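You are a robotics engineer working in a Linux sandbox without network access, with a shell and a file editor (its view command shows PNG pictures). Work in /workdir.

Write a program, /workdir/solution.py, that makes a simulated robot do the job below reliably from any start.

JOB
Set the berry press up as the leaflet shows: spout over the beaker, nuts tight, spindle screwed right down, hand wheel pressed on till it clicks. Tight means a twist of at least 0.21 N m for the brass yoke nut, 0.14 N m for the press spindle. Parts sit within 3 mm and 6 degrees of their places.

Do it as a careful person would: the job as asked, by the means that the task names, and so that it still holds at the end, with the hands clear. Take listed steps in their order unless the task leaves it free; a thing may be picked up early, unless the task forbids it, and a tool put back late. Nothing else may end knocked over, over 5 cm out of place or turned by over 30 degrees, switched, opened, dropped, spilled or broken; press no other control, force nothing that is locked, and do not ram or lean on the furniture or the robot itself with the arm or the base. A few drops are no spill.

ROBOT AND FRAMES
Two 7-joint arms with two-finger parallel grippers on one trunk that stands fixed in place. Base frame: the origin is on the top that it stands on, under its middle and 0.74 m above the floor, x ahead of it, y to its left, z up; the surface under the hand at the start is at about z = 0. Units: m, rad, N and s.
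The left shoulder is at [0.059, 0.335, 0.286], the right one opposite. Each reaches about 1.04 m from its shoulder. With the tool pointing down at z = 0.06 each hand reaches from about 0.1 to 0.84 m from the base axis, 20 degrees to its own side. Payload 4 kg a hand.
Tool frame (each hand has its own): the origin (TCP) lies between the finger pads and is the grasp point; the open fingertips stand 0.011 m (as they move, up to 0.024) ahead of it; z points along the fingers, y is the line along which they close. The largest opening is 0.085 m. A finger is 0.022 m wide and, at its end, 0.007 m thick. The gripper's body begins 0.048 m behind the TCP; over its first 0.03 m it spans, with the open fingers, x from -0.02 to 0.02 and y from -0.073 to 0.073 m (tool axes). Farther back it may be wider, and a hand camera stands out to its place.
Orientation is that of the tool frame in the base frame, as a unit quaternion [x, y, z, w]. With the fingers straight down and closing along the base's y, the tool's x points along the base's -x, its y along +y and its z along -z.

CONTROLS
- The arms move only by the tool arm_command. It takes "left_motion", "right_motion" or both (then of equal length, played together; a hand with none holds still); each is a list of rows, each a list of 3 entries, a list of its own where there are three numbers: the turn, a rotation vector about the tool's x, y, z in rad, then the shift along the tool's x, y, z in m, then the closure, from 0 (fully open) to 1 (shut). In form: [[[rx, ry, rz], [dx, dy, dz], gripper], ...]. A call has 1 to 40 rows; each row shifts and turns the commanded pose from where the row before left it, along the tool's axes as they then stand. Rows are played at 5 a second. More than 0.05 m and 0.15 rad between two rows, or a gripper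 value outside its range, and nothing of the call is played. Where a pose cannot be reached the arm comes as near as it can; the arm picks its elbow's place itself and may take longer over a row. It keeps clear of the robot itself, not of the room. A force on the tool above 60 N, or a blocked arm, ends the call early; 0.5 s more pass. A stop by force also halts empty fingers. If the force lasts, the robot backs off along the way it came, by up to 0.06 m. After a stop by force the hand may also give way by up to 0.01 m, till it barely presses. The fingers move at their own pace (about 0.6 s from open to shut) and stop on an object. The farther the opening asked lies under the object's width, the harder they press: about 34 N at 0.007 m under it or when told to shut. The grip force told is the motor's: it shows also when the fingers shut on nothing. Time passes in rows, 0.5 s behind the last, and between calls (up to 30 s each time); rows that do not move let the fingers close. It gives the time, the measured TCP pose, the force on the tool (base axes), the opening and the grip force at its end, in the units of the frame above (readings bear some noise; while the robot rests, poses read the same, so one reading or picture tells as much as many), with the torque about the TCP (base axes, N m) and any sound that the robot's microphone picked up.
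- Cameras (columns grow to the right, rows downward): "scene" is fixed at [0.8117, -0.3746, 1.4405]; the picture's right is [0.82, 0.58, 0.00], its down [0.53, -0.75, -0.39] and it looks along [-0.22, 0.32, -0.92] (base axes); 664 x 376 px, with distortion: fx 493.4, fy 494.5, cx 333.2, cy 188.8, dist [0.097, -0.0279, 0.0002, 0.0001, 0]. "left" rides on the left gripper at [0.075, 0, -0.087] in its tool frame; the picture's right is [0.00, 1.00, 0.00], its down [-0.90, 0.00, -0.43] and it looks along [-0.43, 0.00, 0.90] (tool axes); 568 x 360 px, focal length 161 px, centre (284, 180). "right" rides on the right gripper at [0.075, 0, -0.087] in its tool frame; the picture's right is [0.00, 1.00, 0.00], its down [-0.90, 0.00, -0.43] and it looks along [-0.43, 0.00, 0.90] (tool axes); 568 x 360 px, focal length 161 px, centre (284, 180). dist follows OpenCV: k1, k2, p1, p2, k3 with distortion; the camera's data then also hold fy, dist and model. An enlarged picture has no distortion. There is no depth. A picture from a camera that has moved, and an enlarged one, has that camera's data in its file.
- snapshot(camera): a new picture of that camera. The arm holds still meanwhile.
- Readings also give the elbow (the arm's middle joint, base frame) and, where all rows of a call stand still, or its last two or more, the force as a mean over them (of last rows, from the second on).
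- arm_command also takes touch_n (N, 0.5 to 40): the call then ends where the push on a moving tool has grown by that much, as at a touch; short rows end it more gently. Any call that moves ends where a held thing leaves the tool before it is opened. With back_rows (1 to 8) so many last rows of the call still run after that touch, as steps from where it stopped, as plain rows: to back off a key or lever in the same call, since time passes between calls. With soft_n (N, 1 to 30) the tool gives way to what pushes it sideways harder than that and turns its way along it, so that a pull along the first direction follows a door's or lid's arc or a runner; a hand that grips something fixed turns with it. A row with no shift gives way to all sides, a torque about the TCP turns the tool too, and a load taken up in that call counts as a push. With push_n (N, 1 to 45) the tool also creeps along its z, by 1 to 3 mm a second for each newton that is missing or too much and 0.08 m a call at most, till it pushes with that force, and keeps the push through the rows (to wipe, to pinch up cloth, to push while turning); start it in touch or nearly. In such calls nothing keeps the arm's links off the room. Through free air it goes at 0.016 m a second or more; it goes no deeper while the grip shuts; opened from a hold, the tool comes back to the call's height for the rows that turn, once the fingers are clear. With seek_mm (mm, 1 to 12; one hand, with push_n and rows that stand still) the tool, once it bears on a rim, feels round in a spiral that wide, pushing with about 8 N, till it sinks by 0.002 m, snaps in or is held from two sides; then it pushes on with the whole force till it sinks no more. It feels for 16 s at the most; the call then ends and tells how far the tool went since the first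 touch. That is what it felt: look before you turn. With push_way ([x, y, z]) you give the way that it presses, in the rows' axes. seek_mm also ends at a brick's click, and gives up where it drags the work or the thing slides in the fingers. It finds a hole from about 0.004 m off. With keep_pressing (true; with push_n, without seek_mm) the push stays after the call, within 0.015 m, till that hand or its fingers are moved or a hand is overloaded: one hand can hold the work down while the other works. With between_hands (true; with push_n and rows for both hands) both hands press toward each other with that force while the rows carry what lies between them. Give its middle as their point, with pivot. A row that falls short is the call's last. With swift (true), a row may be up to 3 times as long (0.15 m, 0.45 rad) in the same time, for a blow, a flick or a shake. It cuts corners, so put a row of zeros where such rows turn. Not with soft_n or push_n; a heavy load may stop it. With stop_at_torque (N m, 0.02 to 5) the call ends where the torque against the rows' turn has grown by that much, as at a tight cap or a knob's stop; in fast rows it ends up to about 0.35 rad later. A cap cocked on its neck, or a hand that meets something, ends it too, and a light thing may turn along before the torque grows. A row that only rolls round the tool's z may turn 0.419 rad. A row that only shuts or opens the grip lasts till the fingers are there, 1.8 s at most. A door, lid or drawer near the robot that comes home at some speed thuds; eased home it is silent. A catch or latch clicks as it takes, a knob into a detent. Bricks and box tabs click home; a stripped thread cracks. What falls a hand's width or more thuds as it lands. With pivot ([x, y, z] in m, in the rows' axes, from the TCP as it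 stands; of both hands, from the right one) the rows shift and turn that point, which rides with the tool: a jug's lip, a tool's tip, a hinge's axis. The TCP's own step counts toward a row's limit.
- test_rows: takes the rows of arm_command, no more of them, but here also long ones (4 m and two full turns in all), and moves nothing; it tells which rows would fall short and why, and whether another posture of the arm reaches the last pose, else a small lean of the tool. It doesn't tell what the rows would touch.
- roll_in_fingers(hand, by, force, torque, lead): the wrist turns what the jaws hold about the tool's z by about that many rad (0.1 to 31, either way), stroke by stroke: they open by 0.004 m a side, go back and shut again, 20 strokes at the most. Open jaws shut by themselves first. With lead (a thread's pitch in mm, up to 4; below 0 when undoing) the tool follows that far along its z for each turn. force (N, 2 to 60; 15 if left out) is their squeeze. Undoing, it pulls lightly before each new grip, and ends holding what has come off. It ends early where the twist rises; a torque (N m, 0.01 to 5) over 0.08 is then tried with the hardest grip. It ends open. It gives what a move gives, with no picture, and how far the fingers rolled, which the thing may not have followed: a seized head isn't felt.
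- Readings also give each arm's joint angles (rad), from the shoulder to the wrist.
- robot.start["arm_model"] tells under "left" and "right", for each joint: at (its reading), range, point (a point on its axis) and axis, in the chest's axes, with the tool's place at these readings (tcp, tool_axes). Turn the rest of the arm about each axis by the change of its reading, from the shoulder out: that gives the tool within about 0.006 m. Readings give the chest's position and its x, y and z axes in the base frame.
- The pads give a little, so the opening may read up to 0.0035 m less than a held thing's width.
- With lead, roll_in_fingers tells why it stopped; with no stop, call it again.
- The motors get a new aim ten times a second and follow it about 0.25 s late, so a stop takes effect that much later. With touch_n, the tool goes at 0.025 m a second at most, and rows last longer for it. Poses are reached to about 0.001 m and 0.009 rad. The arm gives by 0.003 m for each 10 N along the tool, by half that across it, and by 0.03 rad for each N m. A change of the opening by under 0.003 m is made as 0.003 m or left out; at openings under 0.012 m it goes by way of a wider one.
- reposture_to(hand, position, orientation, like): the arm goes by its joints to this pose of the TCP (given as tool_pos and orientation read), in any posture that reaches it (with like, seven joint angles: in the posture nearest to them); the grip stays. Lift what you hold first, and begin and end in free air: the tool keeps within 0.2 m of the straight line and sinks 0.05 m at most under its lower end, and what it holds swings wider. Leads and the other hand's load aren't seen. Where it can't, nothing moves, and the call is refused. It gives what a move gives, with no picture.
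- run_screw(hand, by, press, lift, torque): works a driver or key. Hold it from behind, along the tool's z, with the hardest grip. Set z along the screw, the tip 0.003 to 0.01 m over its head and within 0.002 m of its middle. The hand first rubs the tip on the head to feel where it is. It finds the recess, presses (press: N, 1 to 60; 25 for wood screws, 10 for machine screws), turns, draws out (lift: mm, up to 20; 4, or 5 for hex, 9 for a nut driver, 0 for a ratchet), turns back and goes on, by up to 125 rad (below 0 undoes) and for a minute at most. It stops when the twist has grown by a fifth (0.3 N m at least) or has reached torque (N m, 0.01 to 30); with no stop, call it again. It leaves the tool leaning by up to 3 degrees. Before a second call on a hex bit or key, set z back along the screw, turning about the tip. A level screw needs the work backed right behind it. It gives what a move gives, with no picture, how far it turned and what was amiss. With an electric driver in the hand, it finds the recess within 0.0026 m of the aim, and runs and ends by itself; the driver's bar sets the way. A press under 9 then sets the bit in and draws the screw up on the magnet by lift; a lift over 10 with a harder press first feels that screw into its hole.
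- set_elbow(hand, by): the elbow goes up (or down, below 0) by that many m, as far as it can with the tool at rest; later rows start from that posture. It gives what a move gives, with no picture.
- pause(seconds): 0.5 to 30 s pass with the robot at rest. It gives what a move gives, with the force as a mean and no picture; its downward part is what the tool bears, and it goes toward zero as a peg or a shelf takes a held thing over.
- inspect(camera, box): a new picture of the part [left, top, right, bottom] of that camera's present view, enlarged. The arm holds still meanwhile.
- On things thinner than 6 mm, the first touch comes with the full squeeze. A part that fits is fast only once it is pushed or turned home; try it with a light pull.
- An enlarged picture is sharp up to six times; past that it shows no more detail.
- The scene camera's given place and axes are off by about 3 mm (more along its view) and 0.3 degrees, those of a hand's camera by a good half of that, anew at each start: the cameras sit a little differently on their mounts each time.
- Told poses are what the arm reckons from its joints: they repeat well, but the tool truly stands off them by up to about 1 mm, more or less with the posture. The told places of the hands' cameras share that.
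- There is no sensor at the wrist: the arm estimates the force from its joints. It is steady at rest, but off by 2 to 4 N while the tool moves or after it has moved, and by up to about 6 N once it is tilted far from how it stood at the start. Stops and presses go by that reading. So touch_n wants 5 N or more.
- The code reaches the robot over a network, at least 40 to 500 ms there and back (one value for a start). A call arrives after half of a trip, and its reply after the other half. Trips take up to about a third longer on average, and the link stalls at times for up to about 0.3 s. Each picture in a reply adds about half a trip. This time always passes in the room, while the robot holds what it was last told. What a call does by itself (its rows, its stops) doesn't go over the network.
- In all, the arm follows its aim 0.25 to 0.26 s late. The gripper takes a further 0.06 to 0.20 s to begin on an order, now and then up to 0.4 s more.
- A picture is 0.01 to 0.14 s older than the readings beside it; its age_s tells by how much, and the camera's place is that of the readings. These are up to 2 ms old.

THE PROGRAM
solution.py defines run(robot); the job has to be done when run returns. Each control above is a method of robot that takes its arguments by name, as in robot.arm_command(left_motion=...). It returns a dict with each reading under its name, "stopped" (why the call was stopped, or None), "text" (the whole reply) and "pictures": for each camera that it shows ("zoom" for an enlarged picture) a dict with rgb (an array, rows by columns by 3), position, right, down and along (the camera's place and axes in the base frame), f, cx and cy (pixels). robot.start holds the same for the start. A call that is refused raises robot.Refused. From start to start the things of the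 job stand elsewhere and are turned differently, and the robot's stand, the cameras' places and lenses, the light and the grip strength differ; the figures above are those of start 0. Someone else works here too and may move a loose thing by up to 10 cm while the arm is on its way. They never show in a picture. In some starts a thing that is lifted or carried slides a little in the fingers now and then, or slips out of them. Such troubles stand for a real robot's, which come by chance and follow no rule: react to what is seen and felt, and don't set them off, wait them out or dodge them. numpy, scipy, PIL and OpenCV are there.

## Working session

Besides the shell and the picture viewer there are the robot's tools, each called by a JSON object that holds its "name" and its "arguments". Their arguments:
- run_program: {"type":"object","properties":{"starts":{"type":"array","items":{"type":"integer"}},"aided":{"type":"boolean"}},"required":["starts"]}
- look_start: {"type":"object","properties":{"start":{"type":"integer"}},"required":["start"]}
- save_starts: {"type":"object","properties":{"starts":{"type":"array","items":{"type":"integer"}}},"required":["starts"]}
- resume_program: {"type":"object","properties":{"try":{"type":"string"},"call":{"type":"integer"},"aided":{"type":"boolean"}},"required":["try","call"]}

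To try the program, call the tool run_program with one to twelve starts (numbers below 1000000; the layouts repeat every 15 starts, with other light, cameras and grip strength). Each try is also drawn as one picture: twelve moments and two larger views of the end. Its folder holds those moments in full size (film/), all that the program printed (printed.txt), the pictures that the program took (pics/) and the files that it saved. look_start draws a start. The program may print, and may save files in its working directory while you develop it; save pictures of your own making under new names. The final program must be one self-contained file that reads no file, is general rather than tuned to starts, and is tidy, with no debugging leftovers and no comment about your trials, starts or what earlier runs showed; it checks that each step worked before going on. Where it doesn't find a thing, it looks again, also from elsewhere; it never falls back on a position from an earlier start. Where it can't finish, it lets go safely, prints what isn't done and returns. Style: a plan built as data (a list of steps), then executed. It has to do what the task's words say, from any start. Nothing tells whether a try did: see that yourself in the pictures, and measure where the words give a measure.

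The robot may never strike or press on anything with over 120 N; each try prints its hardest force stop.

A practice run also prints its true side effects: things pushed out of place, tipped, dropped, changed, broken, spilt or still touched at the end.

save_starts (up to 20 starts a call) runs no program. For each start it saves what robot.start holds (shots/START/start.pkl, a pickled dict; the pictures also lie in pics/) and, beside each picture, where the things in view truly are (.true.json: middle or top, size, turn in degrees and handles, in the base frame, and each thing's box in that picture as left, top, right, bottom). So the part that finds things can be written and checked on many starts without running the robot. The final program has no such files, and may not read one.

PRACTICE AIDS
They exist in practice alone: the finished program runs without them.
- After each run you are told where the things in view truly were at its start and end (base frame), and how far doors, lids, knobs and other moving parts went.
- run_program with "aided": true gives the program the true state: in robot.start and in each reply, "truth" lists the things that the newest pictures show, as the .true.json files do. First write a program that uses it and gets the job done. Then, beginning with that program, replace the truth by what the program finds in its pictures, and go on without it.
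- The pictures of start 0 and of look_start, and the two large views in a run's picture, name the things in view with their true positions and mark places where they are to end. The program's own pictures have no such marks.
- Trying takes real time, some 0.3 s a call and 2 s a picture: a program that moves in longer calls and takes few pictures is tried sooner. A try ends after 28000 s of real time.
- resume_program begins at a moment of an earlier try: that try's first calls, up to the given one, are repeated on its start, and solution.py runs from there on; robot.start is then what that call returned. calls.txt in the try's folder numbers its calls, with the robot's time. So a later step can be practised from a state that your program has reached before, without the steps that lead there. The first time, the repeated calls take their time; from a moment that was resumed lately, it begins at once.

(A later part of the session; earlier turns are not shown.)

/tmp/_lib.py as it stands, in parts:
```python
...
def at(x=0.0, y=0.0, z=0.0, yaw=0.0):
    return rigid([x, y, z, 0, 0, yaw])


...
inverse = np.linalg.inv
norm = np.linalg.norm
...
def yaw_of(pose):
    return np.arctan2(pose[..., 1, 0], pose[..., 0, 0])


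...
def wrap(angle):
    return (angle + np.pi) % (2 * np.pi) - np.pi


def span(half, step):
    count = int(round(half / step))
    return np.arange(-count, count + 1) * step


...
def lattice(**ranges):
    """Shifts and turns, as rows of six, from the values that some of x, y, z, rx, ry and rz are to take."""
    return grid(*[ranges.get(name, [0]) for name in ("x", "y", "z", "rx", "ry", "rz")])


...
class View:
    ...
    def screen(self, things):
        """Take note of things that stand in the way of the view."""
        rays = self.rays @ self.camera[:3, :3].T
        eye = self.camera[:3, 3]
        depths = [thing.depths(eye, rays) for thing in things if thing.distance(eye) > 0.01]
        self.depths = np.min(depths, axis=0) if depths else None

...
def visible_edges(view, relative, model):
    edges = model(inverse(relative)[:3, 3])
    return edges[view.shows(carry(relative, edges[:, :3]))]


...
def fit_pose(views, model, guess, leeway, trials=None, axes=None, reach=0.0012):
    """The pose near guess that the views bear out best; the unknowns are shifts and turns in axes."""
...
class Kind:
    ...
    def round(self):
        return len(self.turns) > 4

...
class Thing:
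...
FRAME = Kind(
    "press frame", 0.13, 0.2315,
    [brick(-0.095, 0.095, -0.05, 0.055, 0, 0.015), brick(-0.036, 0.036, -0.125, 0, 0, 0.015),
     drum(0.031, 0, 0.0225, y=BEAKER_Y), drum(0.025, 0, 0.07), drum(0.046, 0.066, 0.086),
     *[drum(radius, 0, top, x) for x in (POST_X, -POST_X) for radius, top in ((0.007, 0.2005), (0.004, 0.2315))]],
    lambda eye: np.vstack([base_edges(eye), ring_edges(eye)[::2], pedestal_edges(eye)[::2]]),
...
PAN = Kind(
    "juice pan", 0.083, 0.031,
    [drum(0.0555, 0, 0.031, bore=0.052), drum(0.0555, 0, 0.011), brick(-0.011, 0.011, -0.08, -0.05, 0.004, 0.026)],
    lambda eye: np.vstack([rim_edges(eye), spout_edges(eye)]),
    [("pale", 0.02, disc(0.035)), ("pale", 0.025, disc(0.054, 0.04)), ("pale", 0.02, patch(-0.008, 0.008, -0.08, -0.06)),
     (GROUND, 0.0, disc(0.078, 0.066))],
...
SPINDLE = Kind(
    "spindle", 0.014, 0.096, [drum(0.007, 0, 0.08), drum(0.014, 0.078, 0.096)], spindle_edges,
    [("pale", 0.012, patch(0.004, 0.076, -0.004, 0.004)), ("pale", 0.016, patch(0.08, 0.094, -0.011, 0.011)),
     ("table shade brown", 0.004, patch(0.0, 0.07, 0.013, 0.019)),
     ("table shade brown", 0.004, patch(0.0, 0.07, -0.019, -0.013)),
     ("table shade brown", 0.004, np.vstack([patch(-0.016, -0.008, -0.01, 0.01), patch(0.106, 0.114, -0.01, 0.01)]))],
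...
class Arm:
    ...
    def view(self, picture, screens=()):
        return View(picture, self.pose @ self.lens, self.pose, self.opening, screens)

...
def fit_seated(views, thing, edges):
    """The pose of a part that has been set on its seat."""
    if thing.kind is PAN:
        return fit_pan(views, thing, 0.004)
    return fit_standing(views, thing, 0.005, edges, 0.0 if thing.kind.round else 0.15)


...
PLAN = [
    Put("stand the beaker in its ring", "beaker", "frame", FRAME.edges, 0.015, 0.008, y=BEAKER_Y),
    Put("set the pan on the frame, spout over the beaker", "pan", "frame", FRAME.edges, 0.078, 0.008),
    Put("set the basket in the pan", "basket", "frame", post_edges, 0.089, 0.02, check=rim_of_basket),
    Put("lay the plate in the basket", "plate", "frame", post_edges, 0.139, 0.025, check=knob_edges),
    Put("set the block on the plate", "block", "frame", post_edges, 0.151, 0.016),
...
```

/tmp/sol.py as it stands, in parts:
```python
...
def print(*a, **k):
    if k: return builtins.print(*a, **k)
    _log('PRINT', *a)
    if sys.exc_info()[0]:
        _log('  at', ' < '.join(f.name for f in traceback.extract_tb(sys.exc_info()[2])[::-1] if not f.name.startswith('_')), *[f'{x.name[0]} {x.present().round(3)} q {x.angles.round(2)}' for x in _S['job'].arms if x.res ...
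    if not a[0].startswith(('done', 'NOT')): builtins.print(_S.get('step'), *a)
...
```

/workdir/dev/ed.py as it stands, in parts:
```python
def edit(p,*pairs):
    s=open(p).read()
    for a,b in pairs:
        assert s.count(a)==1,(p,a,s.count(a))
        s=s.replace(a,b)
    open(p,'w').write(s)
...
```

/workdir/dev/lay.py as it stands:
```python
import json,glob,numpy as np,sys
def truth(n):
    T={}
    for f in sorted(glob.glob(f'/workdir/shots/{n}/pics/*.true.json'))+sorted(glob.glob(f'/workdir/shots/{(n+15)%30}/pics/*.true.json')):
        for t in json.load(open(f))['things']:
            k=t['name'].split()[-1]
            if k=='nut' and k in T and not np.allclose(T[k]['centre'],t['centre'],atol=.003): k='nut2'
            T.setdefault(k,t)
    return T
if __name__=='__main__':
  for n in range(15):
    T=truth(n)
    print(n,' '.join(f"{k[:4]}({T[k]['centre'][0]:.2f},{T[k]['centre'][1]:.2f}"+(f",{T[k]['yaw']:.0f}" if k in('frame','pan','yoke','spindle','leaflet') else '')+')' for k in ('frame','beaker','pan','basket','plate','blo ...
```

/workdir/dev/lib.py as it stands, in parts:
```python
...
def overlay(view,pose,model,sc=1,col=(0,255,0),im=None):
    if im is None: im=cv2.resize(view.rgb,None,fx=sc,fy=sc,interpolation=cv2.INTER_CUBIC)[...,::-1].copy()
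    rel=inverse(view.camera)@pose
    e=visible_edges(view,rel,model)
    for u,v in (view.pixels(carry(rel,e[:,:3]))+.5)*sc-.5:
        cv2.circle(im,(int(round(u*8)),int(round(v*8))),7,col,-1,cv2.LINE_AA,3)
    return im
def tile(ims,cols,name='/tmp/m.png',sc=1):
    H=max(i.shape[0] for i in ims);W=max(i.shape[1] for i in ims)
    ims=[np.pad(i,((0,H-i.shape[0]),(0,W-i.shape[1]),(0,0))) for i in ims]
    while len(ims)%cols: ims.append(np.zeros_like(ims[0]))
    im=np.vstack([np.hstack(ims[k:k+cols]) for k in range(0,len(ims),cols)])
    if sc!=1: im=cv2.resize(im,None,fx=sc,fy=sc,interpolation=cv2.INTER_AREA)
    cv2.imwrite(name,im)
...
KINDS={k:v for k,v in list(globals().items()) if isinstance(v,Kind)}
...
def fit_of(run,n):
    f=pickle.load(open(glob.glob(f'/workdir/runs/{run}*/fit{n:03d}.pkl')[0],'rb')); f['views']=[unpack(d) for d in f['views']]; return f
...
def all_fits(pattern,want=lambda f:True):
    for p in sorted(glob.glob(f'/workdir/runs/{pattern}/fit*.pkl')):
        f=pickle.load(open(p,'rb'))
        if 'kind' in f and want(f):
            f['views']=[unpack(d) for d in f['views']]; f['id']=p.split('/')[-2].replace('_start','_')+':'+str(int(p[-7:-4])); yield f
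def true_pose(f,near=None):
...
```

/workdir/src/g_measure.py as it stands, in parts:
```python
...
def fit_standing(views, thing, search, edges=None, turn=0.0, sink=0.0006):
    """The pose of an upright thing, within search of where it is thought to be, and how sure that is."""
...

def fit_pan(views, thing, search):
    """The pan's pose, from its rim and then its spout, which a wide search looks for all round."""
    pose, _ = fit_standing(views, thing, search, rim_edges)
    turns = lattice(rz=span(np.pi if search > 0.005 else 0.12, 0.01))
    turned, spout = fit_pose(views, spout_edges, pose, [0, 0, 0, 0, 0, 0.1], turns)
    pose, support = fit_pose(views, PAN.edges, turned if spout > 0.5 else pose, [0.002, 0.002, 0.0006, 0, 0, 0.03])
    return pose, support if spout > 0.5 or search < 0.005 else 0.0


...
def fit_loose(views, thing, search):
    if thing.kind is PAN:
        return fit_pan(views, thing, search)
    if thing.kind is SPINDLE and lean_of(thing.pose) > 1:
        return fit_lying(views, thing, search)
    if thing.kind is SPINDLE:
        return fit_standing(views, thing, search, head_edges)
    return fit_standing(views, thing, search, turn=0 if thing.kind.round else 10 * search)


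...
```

```bash
cd /workdir && cat > /tmp/a.py <<'E'
exec(open('dev/lib.py').read())
ims=[]
for r,n in (('031_start27',15),('035_start102',15),('035_start103',15),('038_start117',15),('039_start42',15),('039_start36',36),('031_start29',19),('038_start114',15),('038_start113',18)):
    f=fit_of(r,n); v=f['views'][0]
    im=overlay(v,true_pose(f),PAN.edges); s=600/im.shape[1]; ims.append(cv2.resize(im,None,fx=s,fy=s))
tile(ims,3)
E
python3 /tmp/a.py; sed -n 1,360p src/d_arm.py
```

```text
# ---------------------------------------------------------------------------------------------
# One arm: its reach, its outline, its moves and its camera
# ---------------------------------------------------------------------------------------------

UPPER_ARM, FOREARM, HAND_LENGTH = 0.4208, 0.3143, 0.3095
ELBOW = 0.076
FULL_OPENING = 0.0851
LENS = rigid([0.075, 0, -0.087, 0, -0.4445, 0]) @ at(yaw=np.pi / 2)
WIDE_BOX = [70, 0, 498, 271]
TOUCH = 6.0


def hand_boxes(opening):
    """Corners of boxes (tool frame) round what the hand hides from its own camera."""
    tip, half = fingertip(opening), opening / 2
    boxes = [(np.array([-0.04, -0.04, -0.15]), np.array([0.03, 0.04, -0.055]))]
    for wide, y0, y1, z0, z1 in ((0.012, half - 0.001, half + 0.013, tip - 0.04, tip + 0.001),
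                                 (0.020, half - 0.006, half + 0.032, tip - 0.06, tip - 0.037),
                                 (0.020, 0.0, 0.07, -0.09, tip - 0.055)):
        boxes.append((np.array([-wide, y0, z0]), np.array([wide, y1, z1])))
        boxes.append((np.array([-wide, -y1, z0]), np.array([wide, -y0, z1])))
    return boxes


def hand_balls(opening):
    """Balls (tool frame: x, y, z, radius) that fill the hand and its camera."""
    tip, half = fingertip(opening), opening / 2
    finger = [(x, half + radius, tip - back, radius) for x in (-0.0075, 0, 0.0075)
              for back, radius in ((0.0035, 0.0035), (0.011, 0.004), (0.02, 0.005), (0.03, 0.006))]
    finger += [(0, half + 0.011, tip - 0.044, 0.016), (0, half + 0.018, tip - 0.056, 0.016),
               (0, 0.034 + 0.55 * half, -0.06, 0.017), (0, 0.052 + 0.1 * half, -0.085, 0.015)]
    body = [(0, 0, -z, 0.039) for z in np.arange(0.085, 0.33, 0.03)]
    body += [(0.083, 0, -0.095, 0.024), (0.055, 0, -0.11, 0.016), (-0.04, 0, -0.088, 0.02)]
    body += [(0.06, y, -0.14, 0.025) for y in (-0.028, 0, 0.028)]
    finger = np.array(finger)
    return np.vstack([finger, finger * [1, -1, 1, 1], body])


def finger_edges(eye):
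    """Edge points (tool frame) of the open fingers' pads."""
    edges = []
    for side in (1, -1):
        face = [[0.0119, side * y, z] for y, z in ((0.0435, 0.006), (0.0489, 0.006), (0.0489, -0.0273), (0.0435, -0.0273))]
        edges += [stroke(a, b, count) for a, b, count in zip(face, face[1:] + face[:1], (5, 12, 5, 12))]
        edges.append(stroke([-0.0101, side * 0.0426, 0.006], [-0.0101, side * 0.0426, -0.0273]))
    return np.vstack(edges)


def placed(poses, balls):
    """Balls given in the frame(s) of poses, in the outer frame."""
    centres = carry(poses, balls[:, :3])
    return np.concatenate([centres, np.broadcast_to(balls[:, 3:], centres.shape[:-1] + (1,))], -1)


def link_balls(shoulder, elbows, wrists):
    """Balls along the upper arm and the forearm, with larger ones at the elbow and the wrist."""
    elbows, wrists = elbows[..., None, :], wrists[..., None, :]
    centres = np.concatenate([shoulder + np.linspace(0.45, 1, 6)[:, None] * (elbows - shoulder),
                              elbows + np.linspace(0.15, 1, 7)[:, None] * (wrists - elbows)], -2)
    radii = np.array([0.052] * 4 + [0.062, ELBOW, 0.062] + [0.052] * 5 + [0.058])
    return np.concatenate([centres, np.broadcast_to(radii[:, None], centres.shape[:-1] + (1,))], -1)


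def tool_pose(stances):
    """Pose(s) from stances: x, y, z, the lean about two level axes that turn with the tool, and its heading."""
    stances = np.asarray(stances, float)
    return rigid(stances * [1, 1, 1, 0, 0, 1]) @ rigid(stances * [0, 0, 0, 1, 1, 0]) @ DOWN


def between(stances, step=0.02, turn=0.1, eased=False):
    """Stances along the straight legs from each stance to the next, the first one left out."""
    legs = []
    for start, end in zip(stances, stances[1:]):
        way = end - start
        count = max(norm(way[:3]) / step, (norm(way[3:5]) + abs(way[5])) / turn, 1)
        pace = np.ones(int(np.ceil(count)))
        if eased:
            pace = np.r_[0.4, pace, 0.4]
        legs.append(start + np.cumsum(pace)[:, None] / pace.sum() * way)
    return np.vstack(legs)


class Chain:
    """An arm's joints, to foresee where the robot will put its elbow."""

    def __init__(self, model, chest):
        self.zero, self.limits = np.array(model["at"]), np.array(model["range"])
        self.points, self.axes = carry(chest, model["point"]), np.array(model["axis"]) @ chest[:3, :3].T
        self.tool = chest @ frame_from(*model["tool_axes"], model["tcp"])
        self.twists = np.zeros((7, 4, 4))
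        self.twists[:, :3, :3] = np.cross(np.eye(3), self.axes[:, None])
        self.twists[:, :3, 3] = np.cross(self.points, self.axes)

    def place(self, angles):
        """The tool's pose, a point on each joint's axis, and how the tool moves with each joint."""
        change = (angles - self.zero)[:, None, None]
        turns = np.eye(4) + np.sin(change) * self.twists + (1 - np.cos(change)) * (self.twists @ self.twists)
        links = np.array(list(itertools.accumulate(turns, np.matmul)))
        tool, points = links[-1] @ self.tool, carry(links, self.points[:, None])[:, 0]
        axes = (links[:, :3, :3] @ self.axes[..., None])[..., 0]
        return tool, points, np.vstack([np.cross(axes, tool[:3, 3] - points).T, axes.T])

    def slack(self, angles):
        return np.minimum(angles - self.limits[:, 0], self.limits[:, 1] - angles).min()

    def track(self, angles, poses):
        """Follow the poses with the least joint motion: angles, elbows and wrists; None beyond the arm's range."""
        found, least = [], min(0.04, self.slack(angles) - 0.03)
        for pose in poses:
            for _ in range(2):
                tool, points, slopes = self.place(angles)
                error = np.r_[pose[:3, 3] - tool[:3, 3], np.cross(tool[:3, :3].T, pose[:3, :3].T).sum(0) / 2]
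                angles = angles + slopes.T @ np.linalg.solve(slopes @ slopes.T + 1e-4 * np.eye(6), error)
            if self.slack(angles) < least or norm(error[:3]) > 0.015:
                return None
            found.append((angles, points[3], points[5]))
        return [np.array(column) for column in zip(*found)]

    def swings(self, angles):
        """The angles as the elbow swings to either side with the tool at rest."""
        pose = self.place(angles)[0]
        yield angles
        for side, now in ((1, angles), (-1, angles)):
            for _ in range(16):
                slopes = self.place(now)[2]
                free = np.linalg.svd(slopes)[2][-1]
                tracked = self.track(now + 0.08 * side * free * np.sign(np.linalg.det([*slopes, free])), [pose])
                if tracked is None:
                    break
                now = tracked[0][0]
                yield now

    def rolled(self, angles, turn):
        """The angles once the tool has rolled by turn, or as far as the wrist lets it."""
        for _ in range(8):
            tracked = self.track(angles, [self.place(angles)[0] @ at(yaw=turn / 8)])
            angles = tracked[0][0] if tracked else angles
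        return angles


class Arm:
    def __init__(self, robot, readings, name):
        self.robot, self.readings, self.name = robot, readings, name
        self.side = 1 if name == "left" else -1
        self.shoulder = np.array([0.059, 0.33 * self.side, 0.286])
        self.chain = Chain(readings["arm_model"][name], frame_from(*readings["chest axes"], readings["chest position"]))
        self.lens = LENS
        self.closure = 0.0
        self.rest = None
        self.load = self.grip = self.held = None

    # What it reads

    def reading(self, name):
        return np.asarray(self.readings[f"{self.name}_{name}"], float)

    @property
    def pose(self):
        return frame_from(*Rotation.from_quat(self.reading("orientation")).as_matrix().T, self.reading("tool_pos"))

    @property
    def opening(self):
        return float(self.reading("opening"))

    @property
    def angles(self):
        return self.reading("joint angles")

    def holds(self):
        return abs(self.opening - self.grip.width) < 0.004 and self.opening > self.grip.width / 2

    def body(self):
        """The arm as a thing that is in the other arm's way."""
        tool, points, _ = self.chain.place(self.angles)
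        hand = carry(tool, [[0.02, 0, -0.13], [0, 0, -0.04]])
        rods = [rod(points[1], points[3], 0.06), rod(points[3], points[5], 0.06), rod(points[5], hand[0], 0.055),
                rod(*hand, 0.09)]
        return Thing(Kind("arm", 9.0, 9.0, rods), np.eye(4))

    # What it can reach

    def wrist(self, poses):
        return poses[..., :3, 3] - HAND_LENGTH * poses[..., :3, 2]

    def bearing(self, poses):
        way = self.wrist(poses) - self.shoulder
        return np.arctan2(way[..., 1], way[..., 0])

    def elbow(self, poses):
        """Where the elbow is when it is at its highest."""
        way = self.wrist(poses) - self.shoulder
        length = norm(way, axis=-1, keepdims=True)
        over = UP - way[..., 2:] * way / length ** 2
        ahead = np.minimum((UPPER_ARM ** 2 - FOREARM ** 2 + length ** 2) / (2 * length), UPPER_ARM)
        return (self.shoulder + ahead * way / length
                + np.sqrt(UPPER_ARM ** 2 - ahead ** 2) * over / norm(over, axis=-1, keepdims=True))

    def stance(self, poses, heading=None):
        """The stance(s) of pose(s), with the heading nearest to the one given, or to an untwisted wrist."""
        upright = poses[..., 2, :3] * [1, -1, -1]
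        sine = np.hypot(upright[..., 0], upright[..., 1]) + 1e-12
        stances = np.zeros(poses.shape[:-2] + (6,))
        stances[..., 3:5] = upright[..., [1, 0]] * [1, -1] * (np.arctan2(sine, upright[..., 2]) / sine)[..., None]
        middle = self.bearing(poses) if heading is None else heading
        stances[..., 5] = middle + wrap(yaw_of(poses @ DOWN @ rigid(-stances)) - middle)
        stances[..., :3] = poses[..., :3, 3]
        return stances

    def present(self):
        return self.stance(self.pose, self.bearing(self.pose) - self.side * self.angles[6])

    def twist(self, stances):
        return stances[..., 5] - self.bearing(tool_pose(stances))

    def reach(self, poses):
        """How far the arm is from the ends of its reach at each pose, in about metres; below 0 is beyond them."""
        way = self.wrist(poses) - self.shoulder
        forearm = self.wrist(poses) - self.elbow(poses)
        bend = np.arccos(np.clip((forearm * poses[..., :3, 2]).sum(-1) / norm(forearm, axis=-1), -1, 1))
        length = norm(way, axis=-1)
        return np.min([0.727 - length, length - 0.265, norm(way[..., :2], axis=-1) - 0.13, 0.2 * (1.98 - bend)], axis=0)

    def ease(self, stances):
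        """Like reach, with the wrist's twist counted in."""
        return np.minimum(self.reach(tool_pose(stances)), 0.1 * (2.7 - abs(self.twist(stances))))

    def within_reach(self, stance):
        """The stance, leaned about the TCP by as little as brings it into reach."""
        pose = tool_pose(stance)
        leans = np.array(sorted(span(0.35, 0.025), key=abs))
        swing = at(*stance[:3], self.bearing(pose))
        poses = swing @ rigid(lattice(ry=leans)) @ inverse(swing) @ pose
        return self.stance(poses[np.minimum(self.reach(poses), 0.004).argmax()], stance[5])

    def rows(self, stances):
        poses = np.concatenate([[self.pose], tool_pose(stances)])
        steps = inverse(poses[:-1]) @ poses[1:]
        return [[turn.tolist(), step[:3, 3].tolist(), self.closure] for turn, step in zip(turn_of(steps), steps)]

    def can_follow(self, stances):
        """Whether the robot's own check lets the arm go through these stances."""
        path = between([self.present(), *stances], step=0.12, turn=0.4)[:40]
        try:
            return "every row is in reach" in self.robot.test_rows(**{f"{self.name}_motion": self.rows(path)})
        except self.robot.Refused:
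            return False

    # How it moves

    def call(self, control, **arguments):
        """Use one of the robot's controls, and keep track of the load."""
        try:
            reply = getattr(self.robot, control)(**arguments)
        except self.robot.Refused as refusal:
            raise Trouble(f"{control} was refused: {refusal}") from refusal
        self.readings.update(reply)
        if self.load:
            self.load.pose = self.pose @ self.held
            if not self.holds() or "left the tool" in (reply.get("stopped") or ""):
                thing, self.load = self.load, None
                thing.pose = level(thing.pose, 0.0)
                raise Lost(f"the {thing.kind.name} slipped out of the fingers")
        return reply

    def play(self, rows, **options):
        for first in range(0, len(rows), 40):
            reply = self.call("arm_command", **{f"{self.name}_motion": rows[first:first + 40]}, **options)
            if reply["stopped"]:
                break
        return reply

    def still(self, count=1):
        return [[[0, 0, 0], [0, 0, 0], self.closure]] * count

    def follow(self, stances, step=0.04, slack=0.003, short=0.005, **options):
        """Go through the stances in free air, and mend what is left over at the end if it is more than slack."""
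        goal = tool_pose(stances[-1])
        path = between([self.present(), *stances], step, 0.14, eased=True)
        for _ in range(4):
            for piece in np.array_split(path, (len(path) + 38) // 39):
                stopped = self.play(self.rows(piece) + self.still(), **options)["stopped"]
                if stopped:
                    raise Lost(f"the {self.name} arm met something on its way: {stopped}")
            error = inverse(self.pose) @ goal
            left_over = norm(error[:3, 3]) + 0.08 * norm(turn_of(error))
            if left_over < slack or left_over > 0.03:
                break
            path = between([self.present(), stances[-1]], 0.01, 0.05)
        if left_over > short:
            raise Trouble(f"the {self.name} arm fell short")

    def glide(self, pose, step=0.02, **options):
        """Go straight to a pose near by."""
        self.follow([self.stance(pose, self.present()[5])], step, **options)

    def withdraw(self, pose, step=0.015):
        """Go straight to a pose near by, leaning as far as the reach asks."""
        self.follow([self.within_reach(self.stance(pose, self.present()[5]))], step, short=0.03)

    def sink(self, depth, force=TOUCH, step=0.0015):
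        """Go straight down by depth at most; tells whether something was touched on the way."""
        count = int(np.ceil(depth / step))
        row = [[0, 0, 0], (self.pose[2, :3] * -depth / count).tolist(), self.closure]
        return bool(self.play([row] * count, touch_n=force)["stopped"])

    def bear_down(self, force, rows=8, **options):
        return self.play(self.still(rows), push_n=force, push_way=(-self.pose[2, :3]).tolist(), **options)

    def set_fingers(self, opening, wait=True):
        self.closure = float(np.clip(1 - opening / FULL_OPENING, 0, 1))
        if wait:
            self.play(self.still(2))

    def reposture(self, angles):
        """Swing the elbow, so that the tool stands as before with these joint angles."""
        if norm(angles - self.angles) > 0.05:
            self.call("reposture_to", hand=self.name, position=self.reading("tool_pos").tolist(),
                      orientation=self.reading("orientation").tolist(), like=angles.tolist())

    def unwind(self):
        """Turn the shoulder back where it stands turned over, if the upper arm is about upright."""
        mirrored = self.angles * [1, -1, 1, 1, 1, 1, 1] - np.pi * np.sign(self.angles) * [1, 0, 1, 0, 0, 0, 0]
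        if norm(mirrored) < norm(self.angles) - 0.4 and abs(self.angles[1]) < 0.2:
            self.reposture(mirrored)

    # What it sees

    def calibrate(self, picture):
        """Find where the camera sits on the hand, from a picture of the open fingers."""
        steps = span(0.006, 0.001)
        shift, support = fit_edges([View(picture, np.eye(4))], finger_edges, lambda x: [inverse(LENS @ rigid(x))],
                                   [0.003] * 3 + [0] * 3, lattice(x=steps, y=steps, z=steps), 0.001)
        if support > 0.7:
            self.lens = LENS @ rigid(shift)
        return support > 0.7

    def view(self, picture, screens=()):
        return View(picture, self.pose @ self.lens, self.pose, self.opening, screens)

    def would_see(self, poses, points):
        """Which share of the points the camera would see past the hand and its load, at each pose of the tool."""
        blank = {"rgb": np.zeros((360, 568, 3)), "f": 170.0, "cx": 284, "cy": 180}
        view = View(blank, self.lens, np.eye(4), self.opening, [Thing(self.load.kind, self.held)])
        seen = carry(inverse(poses @ self.lens), points)
        return view.shows(seen.reshape(-1, 3)).reshape(seen.shape[:2]).mean(1)

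    def look(self, points=None, margin=0.0, screens=()):
        """An enlarged picture that holds the points (base frame) with a margin round them, or a wide one."""
        box = WIDE_BOX
        if points is not None:
            seen = carry(inverse(self.pose @ self.lens), points)
            spots = np.array([284, 180]) + 161.1 * seen[:, :2] / np.maximum(seen[:, 2:], 0.01)
            border = 161.1 * 1.3 * margin / max(seen[:, 2].mean(), 0.01)
            low, high = spots.min(0) - border, spots.max(0) + border
            half = np.clip(max((high - low) / [568, 360]), 1 / 6, 0.9) * np.array([284, 180])
            middle = np.clip((low + high) / 2, half, [568, 360] - half)
            box = [int(round(v)) for v in (*(middle - half), *(middle + half))]
        return self.view(self.call("inspect", camera=self.name, box=box)["pictures"]["zoom"], screens)
```

View /tmp/m.png

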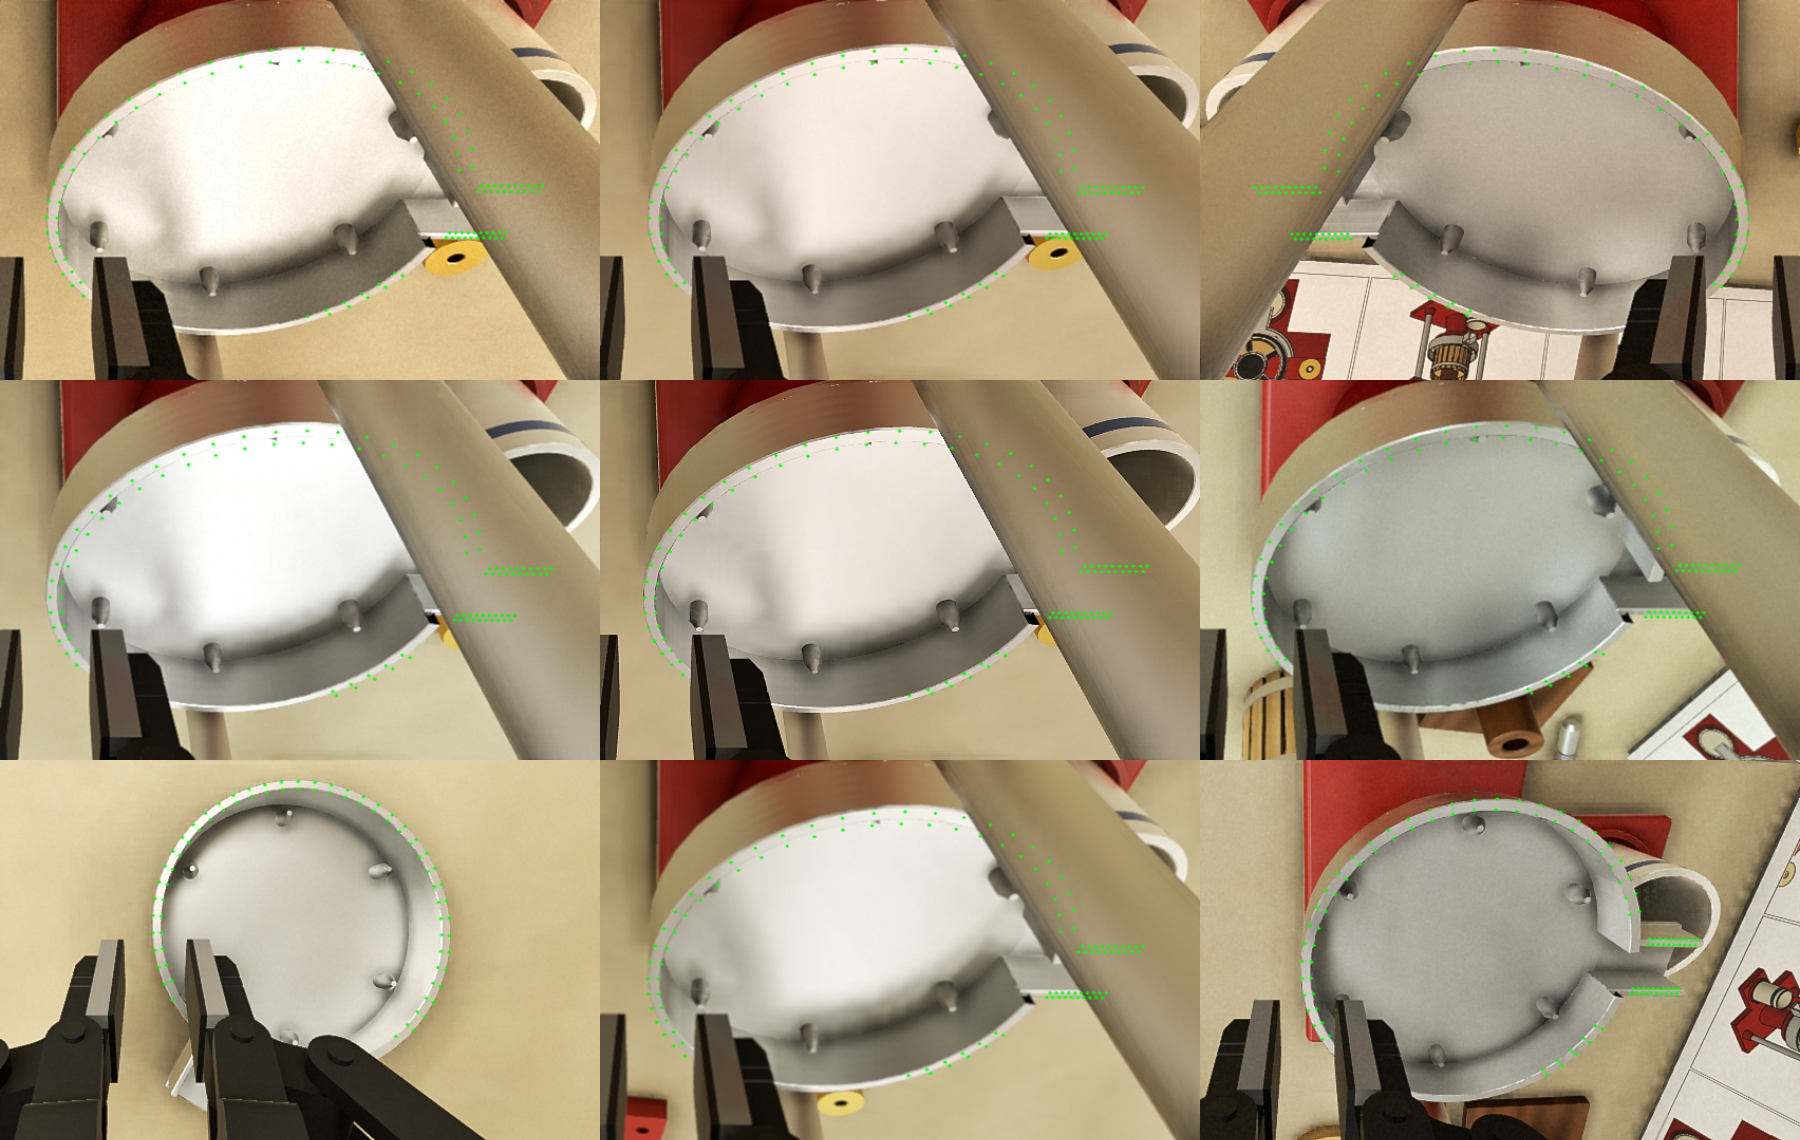

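```bash
cd /workdir && cat dev/ed.py && cat > /tmp/e.py <<'E'
exec(open('dev/ed.py').read())
edit('src/g_measure.py',
('''def fit_pan(views, thing, search):
    """The pan's pose, from its rim and then its spout, which a wide search looks for all round."""
    pose, _ = fit_standing(views, thing, search, rim_edges)
    turns = lattice(rz=span(np.pi if search > 0.005 else 0.12, 0.01))
    turned, spout = fit_pose(views, spout_edges, pose, [0, 0, 0, 0, 0, 0.1], turns)
    pose, support = fit_pose(views, PAN.edges, turned if spout > 0.5 else pose, [0.002, 0.002, 0.0006, 0, 0, 0.03])
    return pose, support if spout > 0.5 or search < 0.005 else 0.0
''','''def showing_spout(views, pose):
    return [view for view in views if len(visible_edges(view, inverse(view.camera) @ pose, spout_edges)) > 25]


def fit_pan(views, thing, search, all_round=False):
    """The pan's pose, from its rim and then its spout; all_round, the spout has to be found unless it is hidden."""
    pose, _ = fit_standing(views, thing, search, rim_edges)
    doubtful = all_round and showing_spout(views, pose)
    for turn, half, sure in [(0, 0.12, 0.42)] + all_round * [(0, np.pi, 0.5), (np.pi, np.pi, 0.5)]:
        guess = pose @ at(yaw=turn)
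        if showing_spout(views, guess):
            turned, support = fit_pose(showing_spout(views, guess), spout_edges, guess, [0, 0, 0, 0, 0, 0.1],
                                       lattice(rz=span(half, 0.01)))
            if support > sure:
                pose, doubtful = turned, False
                break
    return (pose, 0.0) if doubtful else fit_pose(views, PAN.edges, pose, [0.002, 0.002, 0.0006, 0, 0, 0.03])
'''),
('''        return fit_pan(views, thing, search)
    if thing.kind is SPINDLE and''','''        return fit_pan(views, thing, search, all_round=True)
    if thing.kind is SPINDLE and'''))
E
python3 /tmp/e.py; cat > /tmp/a.py <<'E'
exec(open('dev/lib.py').read())
rows=[]
rng=np.random.default_rng(0)
for f in all_fits('03[1589]_*',lambda f:f['kind']=='PAN' and f['tag']!='load' and f['caller'] in('locate','find_parts','check_seat')):
    T=true_pose(f)
    if T is None or norm(T[:2,3]-f['guess'][:2,3])>.012 or abs(T[2,3]-f['guess'][2,3])>.004: continue
    V=f['views']; c=f['caller']
    for off in ((0,rng.uniform(.3,6)) if c=='locate' else (0,)):
        p,s=fit_pan(V,Thing(PAN,f['guess']@at(yaw=off)),{'locate':.016,'find_parts':.003,'check_seat':.004}[c],c=='locate')
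        rows.append((f['id'],c+('*' if off else ''),s,np.degrees(wrap(yaw_of(p)-yaw_of(T))),1000*norm(p[:2,3]-T[:2,3]),len(showing_spout(V,T)),f['support']))
for c in ('locate','locate*','find_parts','check_seat'):
    R=[r for r in rows if r[1]==c]
    print(c,len(R),'s',np.sort([r[2] for r in R]).round(2)[:8],'yaw',np.sort([abs(r[3]) for r in R if r[2]>.48]).round(1)[::-1][:12])
for r in rows:
    if r[1]!='find_parts' and (r[2]<.5 or abs(r[3])>2.5): print(r[0],r[1],*np.round(r[2:],2))
E
time python3 /tmp/a.py
```

```text
def edit(p,*pairs):
    s=open(p).read()
    for a,b in pairs:
        assert s.count(a)==1,(p,a,s.count(a))
        s=s.replace(a,b)
    open(p,'w').write(s)
def cut(p,a,b,new):
    s=open(p).read(); i=s.index(a); j=s.index(b,i) if b else len(s); open(p,'w').write(s[:i]+new+s[j:])
locate 137 s [0.6  0.61 0.68 0.7  0.7  0.71 0.71 0.74] yaw [2.4 2.3 2.3 2.  2.  1.6 1.5 1.2 0.9 0.9 0.8 0.8]
locate* 137 s [0. 0. 0. 0. 0. 0. 0. 0.] yaw [119.3 118.9 114.7 109.9 108.  105.4 105.2 104.2  95.5  94.9  92.2  91. ]
find_parts 79 s [0.49 0.49 0.49 0.53 0.54 0.56 0.56 0.56] yaw [16.8 16.3 14.7 14.6 14.5  2.9  2.5  2.4  2.4  2.3  2.3  2.3]
check_seat 45 s [0.44 0.45 0.47 0.48 0.52 0.53 0.54 0.58] yaw [1.7 1.7 1.3 0.8 0.7 0.6 0.6 0.6 0.6 0.6 0.5 0.4]
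031_17:11 locate* 0.87 105.21 0.92 1.0 0.96
031_29:19 locate* 0.85 -44.48 0.18 0.0 0.95
031_29:22 locate* 0.81 -105.42 0.5 1.0 0.99
031_81:11 locate* 0.84 74.29 1.4 1.0 0.81
031_84:11 locate* 0.56 57.99 0.79 1.0 0.94
031_86:10 locate* 0.0 -139.45 0.59 0.0 0.0
031_86:15 locate* 0.73 -18.97 1.05 0.0 0.86
031_86:18 locate* 0.69 -118.87 0.74 1.0 0.78
031_88:11 locate* 0.66 -119.31 1.3 1.0 0.76
031_94:11 locate* 0.83 61.18 1.06 1.0 0.96
035_101:10 locate* 0.0 118.55 0.8 0.0 0.0
035_101:15 locate* 0.0 -52.31 0.35 0.0 0.91
035_104:11 locate* 0.0 -52.0 0.78 0.0 0.9
035_105:16 locate* 0.81 -85.18 0.86 1.0 0.88
035_108:14 locate* 0.91 92.19 0.48 1.0 0.86
035_111:16 locate* 0.87 114.7 0.22 1.0 0.86
038_114:15 check_seat 0.45 -0.44 1.14 1.0 0.45
038_116:10 locate* 0.0 -34.52 0.35 0.0 0.0
038_116:15 locate* 0.0 -95.51 0.32 0.0 0.87
038_116:20 locate* 0.0 -170.04 0.23 0.0 0.95
038_117:11 locate* 0.77 -109.92 1.28 1.0 0.88
038_117:15 check_seat 0.44 0.34 2.14 1.0 0.44
038_119:11 locate* 0.71 -39.97 0.53 0.0 0.88
038_121:11 locate* 0.91 66.14 1.4 1.0 0.97
038_123:14 locate* 0.82 -80.9 1.06 1.0 0.84
039_32:16 locate* 0.9 104.2 0.71 1.0 0.95
039_34:11 locate* 0.74 -107.99 1.08 1.0 0.92
039_34:16 locate* 0.81 -94.89 0.82 1.0 0.93
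039_36:16 locate* 0.64 -69.06 1.46 1.0 0.82
039_36:36 check_seat 0.47 -0.64 0.6 1.0 0.47
039_37:16 locate* 0.79 95.53 1.03 1.0 0.85
039_39:11 locate* 0.76 90.96 0.58 1.0 0.89
039_41:10 locate* 0.0 60.16 0.47 0.0 0.0
039_41:21 locate* 0.0 -161.87 0.51 0.0 0.0
039_41:32 locate* 0.0 112.54 0.64 0.0 0.0
039_42:11 locate* 0.69 -74.89 1.46 1.0 0.89
039_42:15 check_seat 0.48 1.25 0.87 1.0 0.48
real	0m26.222s
user	0m25.046s
sys	0m1.282s
```

```bash
cd /workdir && cat > /tmp/a.py <<'E'
exec(open('dev/lib.py').read())
import collections
R=collections.defaultdict(list)
for f in all_fits('03[189]_*',lambda f:f['tag']!='load' and f['caller']=='check_seat'):
    K=KINDS[f['kind']]
    fr=[t for t in f['truth'] if t['name'].endswith('frame')]
    if not fr or len(f['views'])>1: continue
    P=at(*fr[0]['centre'][:2],0,np.radians(fr[0]['yaw']))@at(y=.035)
    st=PLAN[f['step']]; e=getattr(st,'check',None) or (st.mark if isinstance(st,Screw) else None)
    p0,s0=fit_seated(f['views'],Thing(K,f['guess']),e)
    f['views'][0].screen([Thing(FRAME,P)])
    p1,s1=fit_seated(f['views'],Thing(K,f['guess']),e)
    R[f['step']].append((s0,s1,1000*norm(p0[:3,3]-p1[:3,3])))
for k in sorted(R):
    a=np.array(R[k]); print(k,len(a),np.sort(a[:,0]).round(2)[:5],np.sort(a[:,1]).round(2)[:5],a[:,2].max().round(1))
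E
time python3 /tmp/a.py
```

```text
0 33 [0.9  0.9  0.91 0.91 0.92] [0.9  0.9  0.91 0.91 0.92] 0.0
1 33 [0.44 0.45 0.47 0.48 0.54] [0.71 0.76 0.79 0.79 0.79] 0.3
2 31 [0.6  0.62 0.62 0.62 0.63] [0.6  0.62 0.62 0.62 0.63] 0.0
3 29 [0.85 0.85 0.88 0.88 0.9 ] [0.85 0.85 0.88 0.88 0.9 ] 0.0
4 27 [0.74 0.78 0.8  0.82 0.84] [0.74 0.78 0.8  0.82 0.84] 0.0
5 26 [0.66 0.68 0.7  0.75 0.77] [0.71 0.71 0.76 0.8  0.82] 0.1
6 26 [0.66 0.69 0.71 0.74 0.74] [0.66 0.69 0.71 0.74 0.74] 0.0
7 25 [0.7  0.7  0.71 0.73 0.73] [0.7  0.7  0.71 0.73 0.73] 0.0
8 24 [0.71 0.73 0.73 0.73 0.73] [0.71 0.73 0.73 0.73 0.73] 0.0
9 24 [0.7  0.7  0.71 0.71 0.73] [0.7  0.7  0.71 0.71 0.73] 0.0
10 24 [0.5  0.5  0.52 0.52 0.52] [0.5  0.5  0.52 0.52 0.52] 0.0
11 24 [0.48 0.52 0.52 0.53 0.55] [0.48 0.52 0.52 0.53 0.55] 0.0
12 24 [0.87 0.9  0.93 0.93 0.93] [0.87 0.9  0.93 0.93 0.93] 0.0
13 24 [0.72 0.81 0.82 0.86 0.88] [0.72 0.81 0.82 0.86 0.88] 0.0
real	0m25.326s
user	0m24.276s
sys	0m1.231s
```

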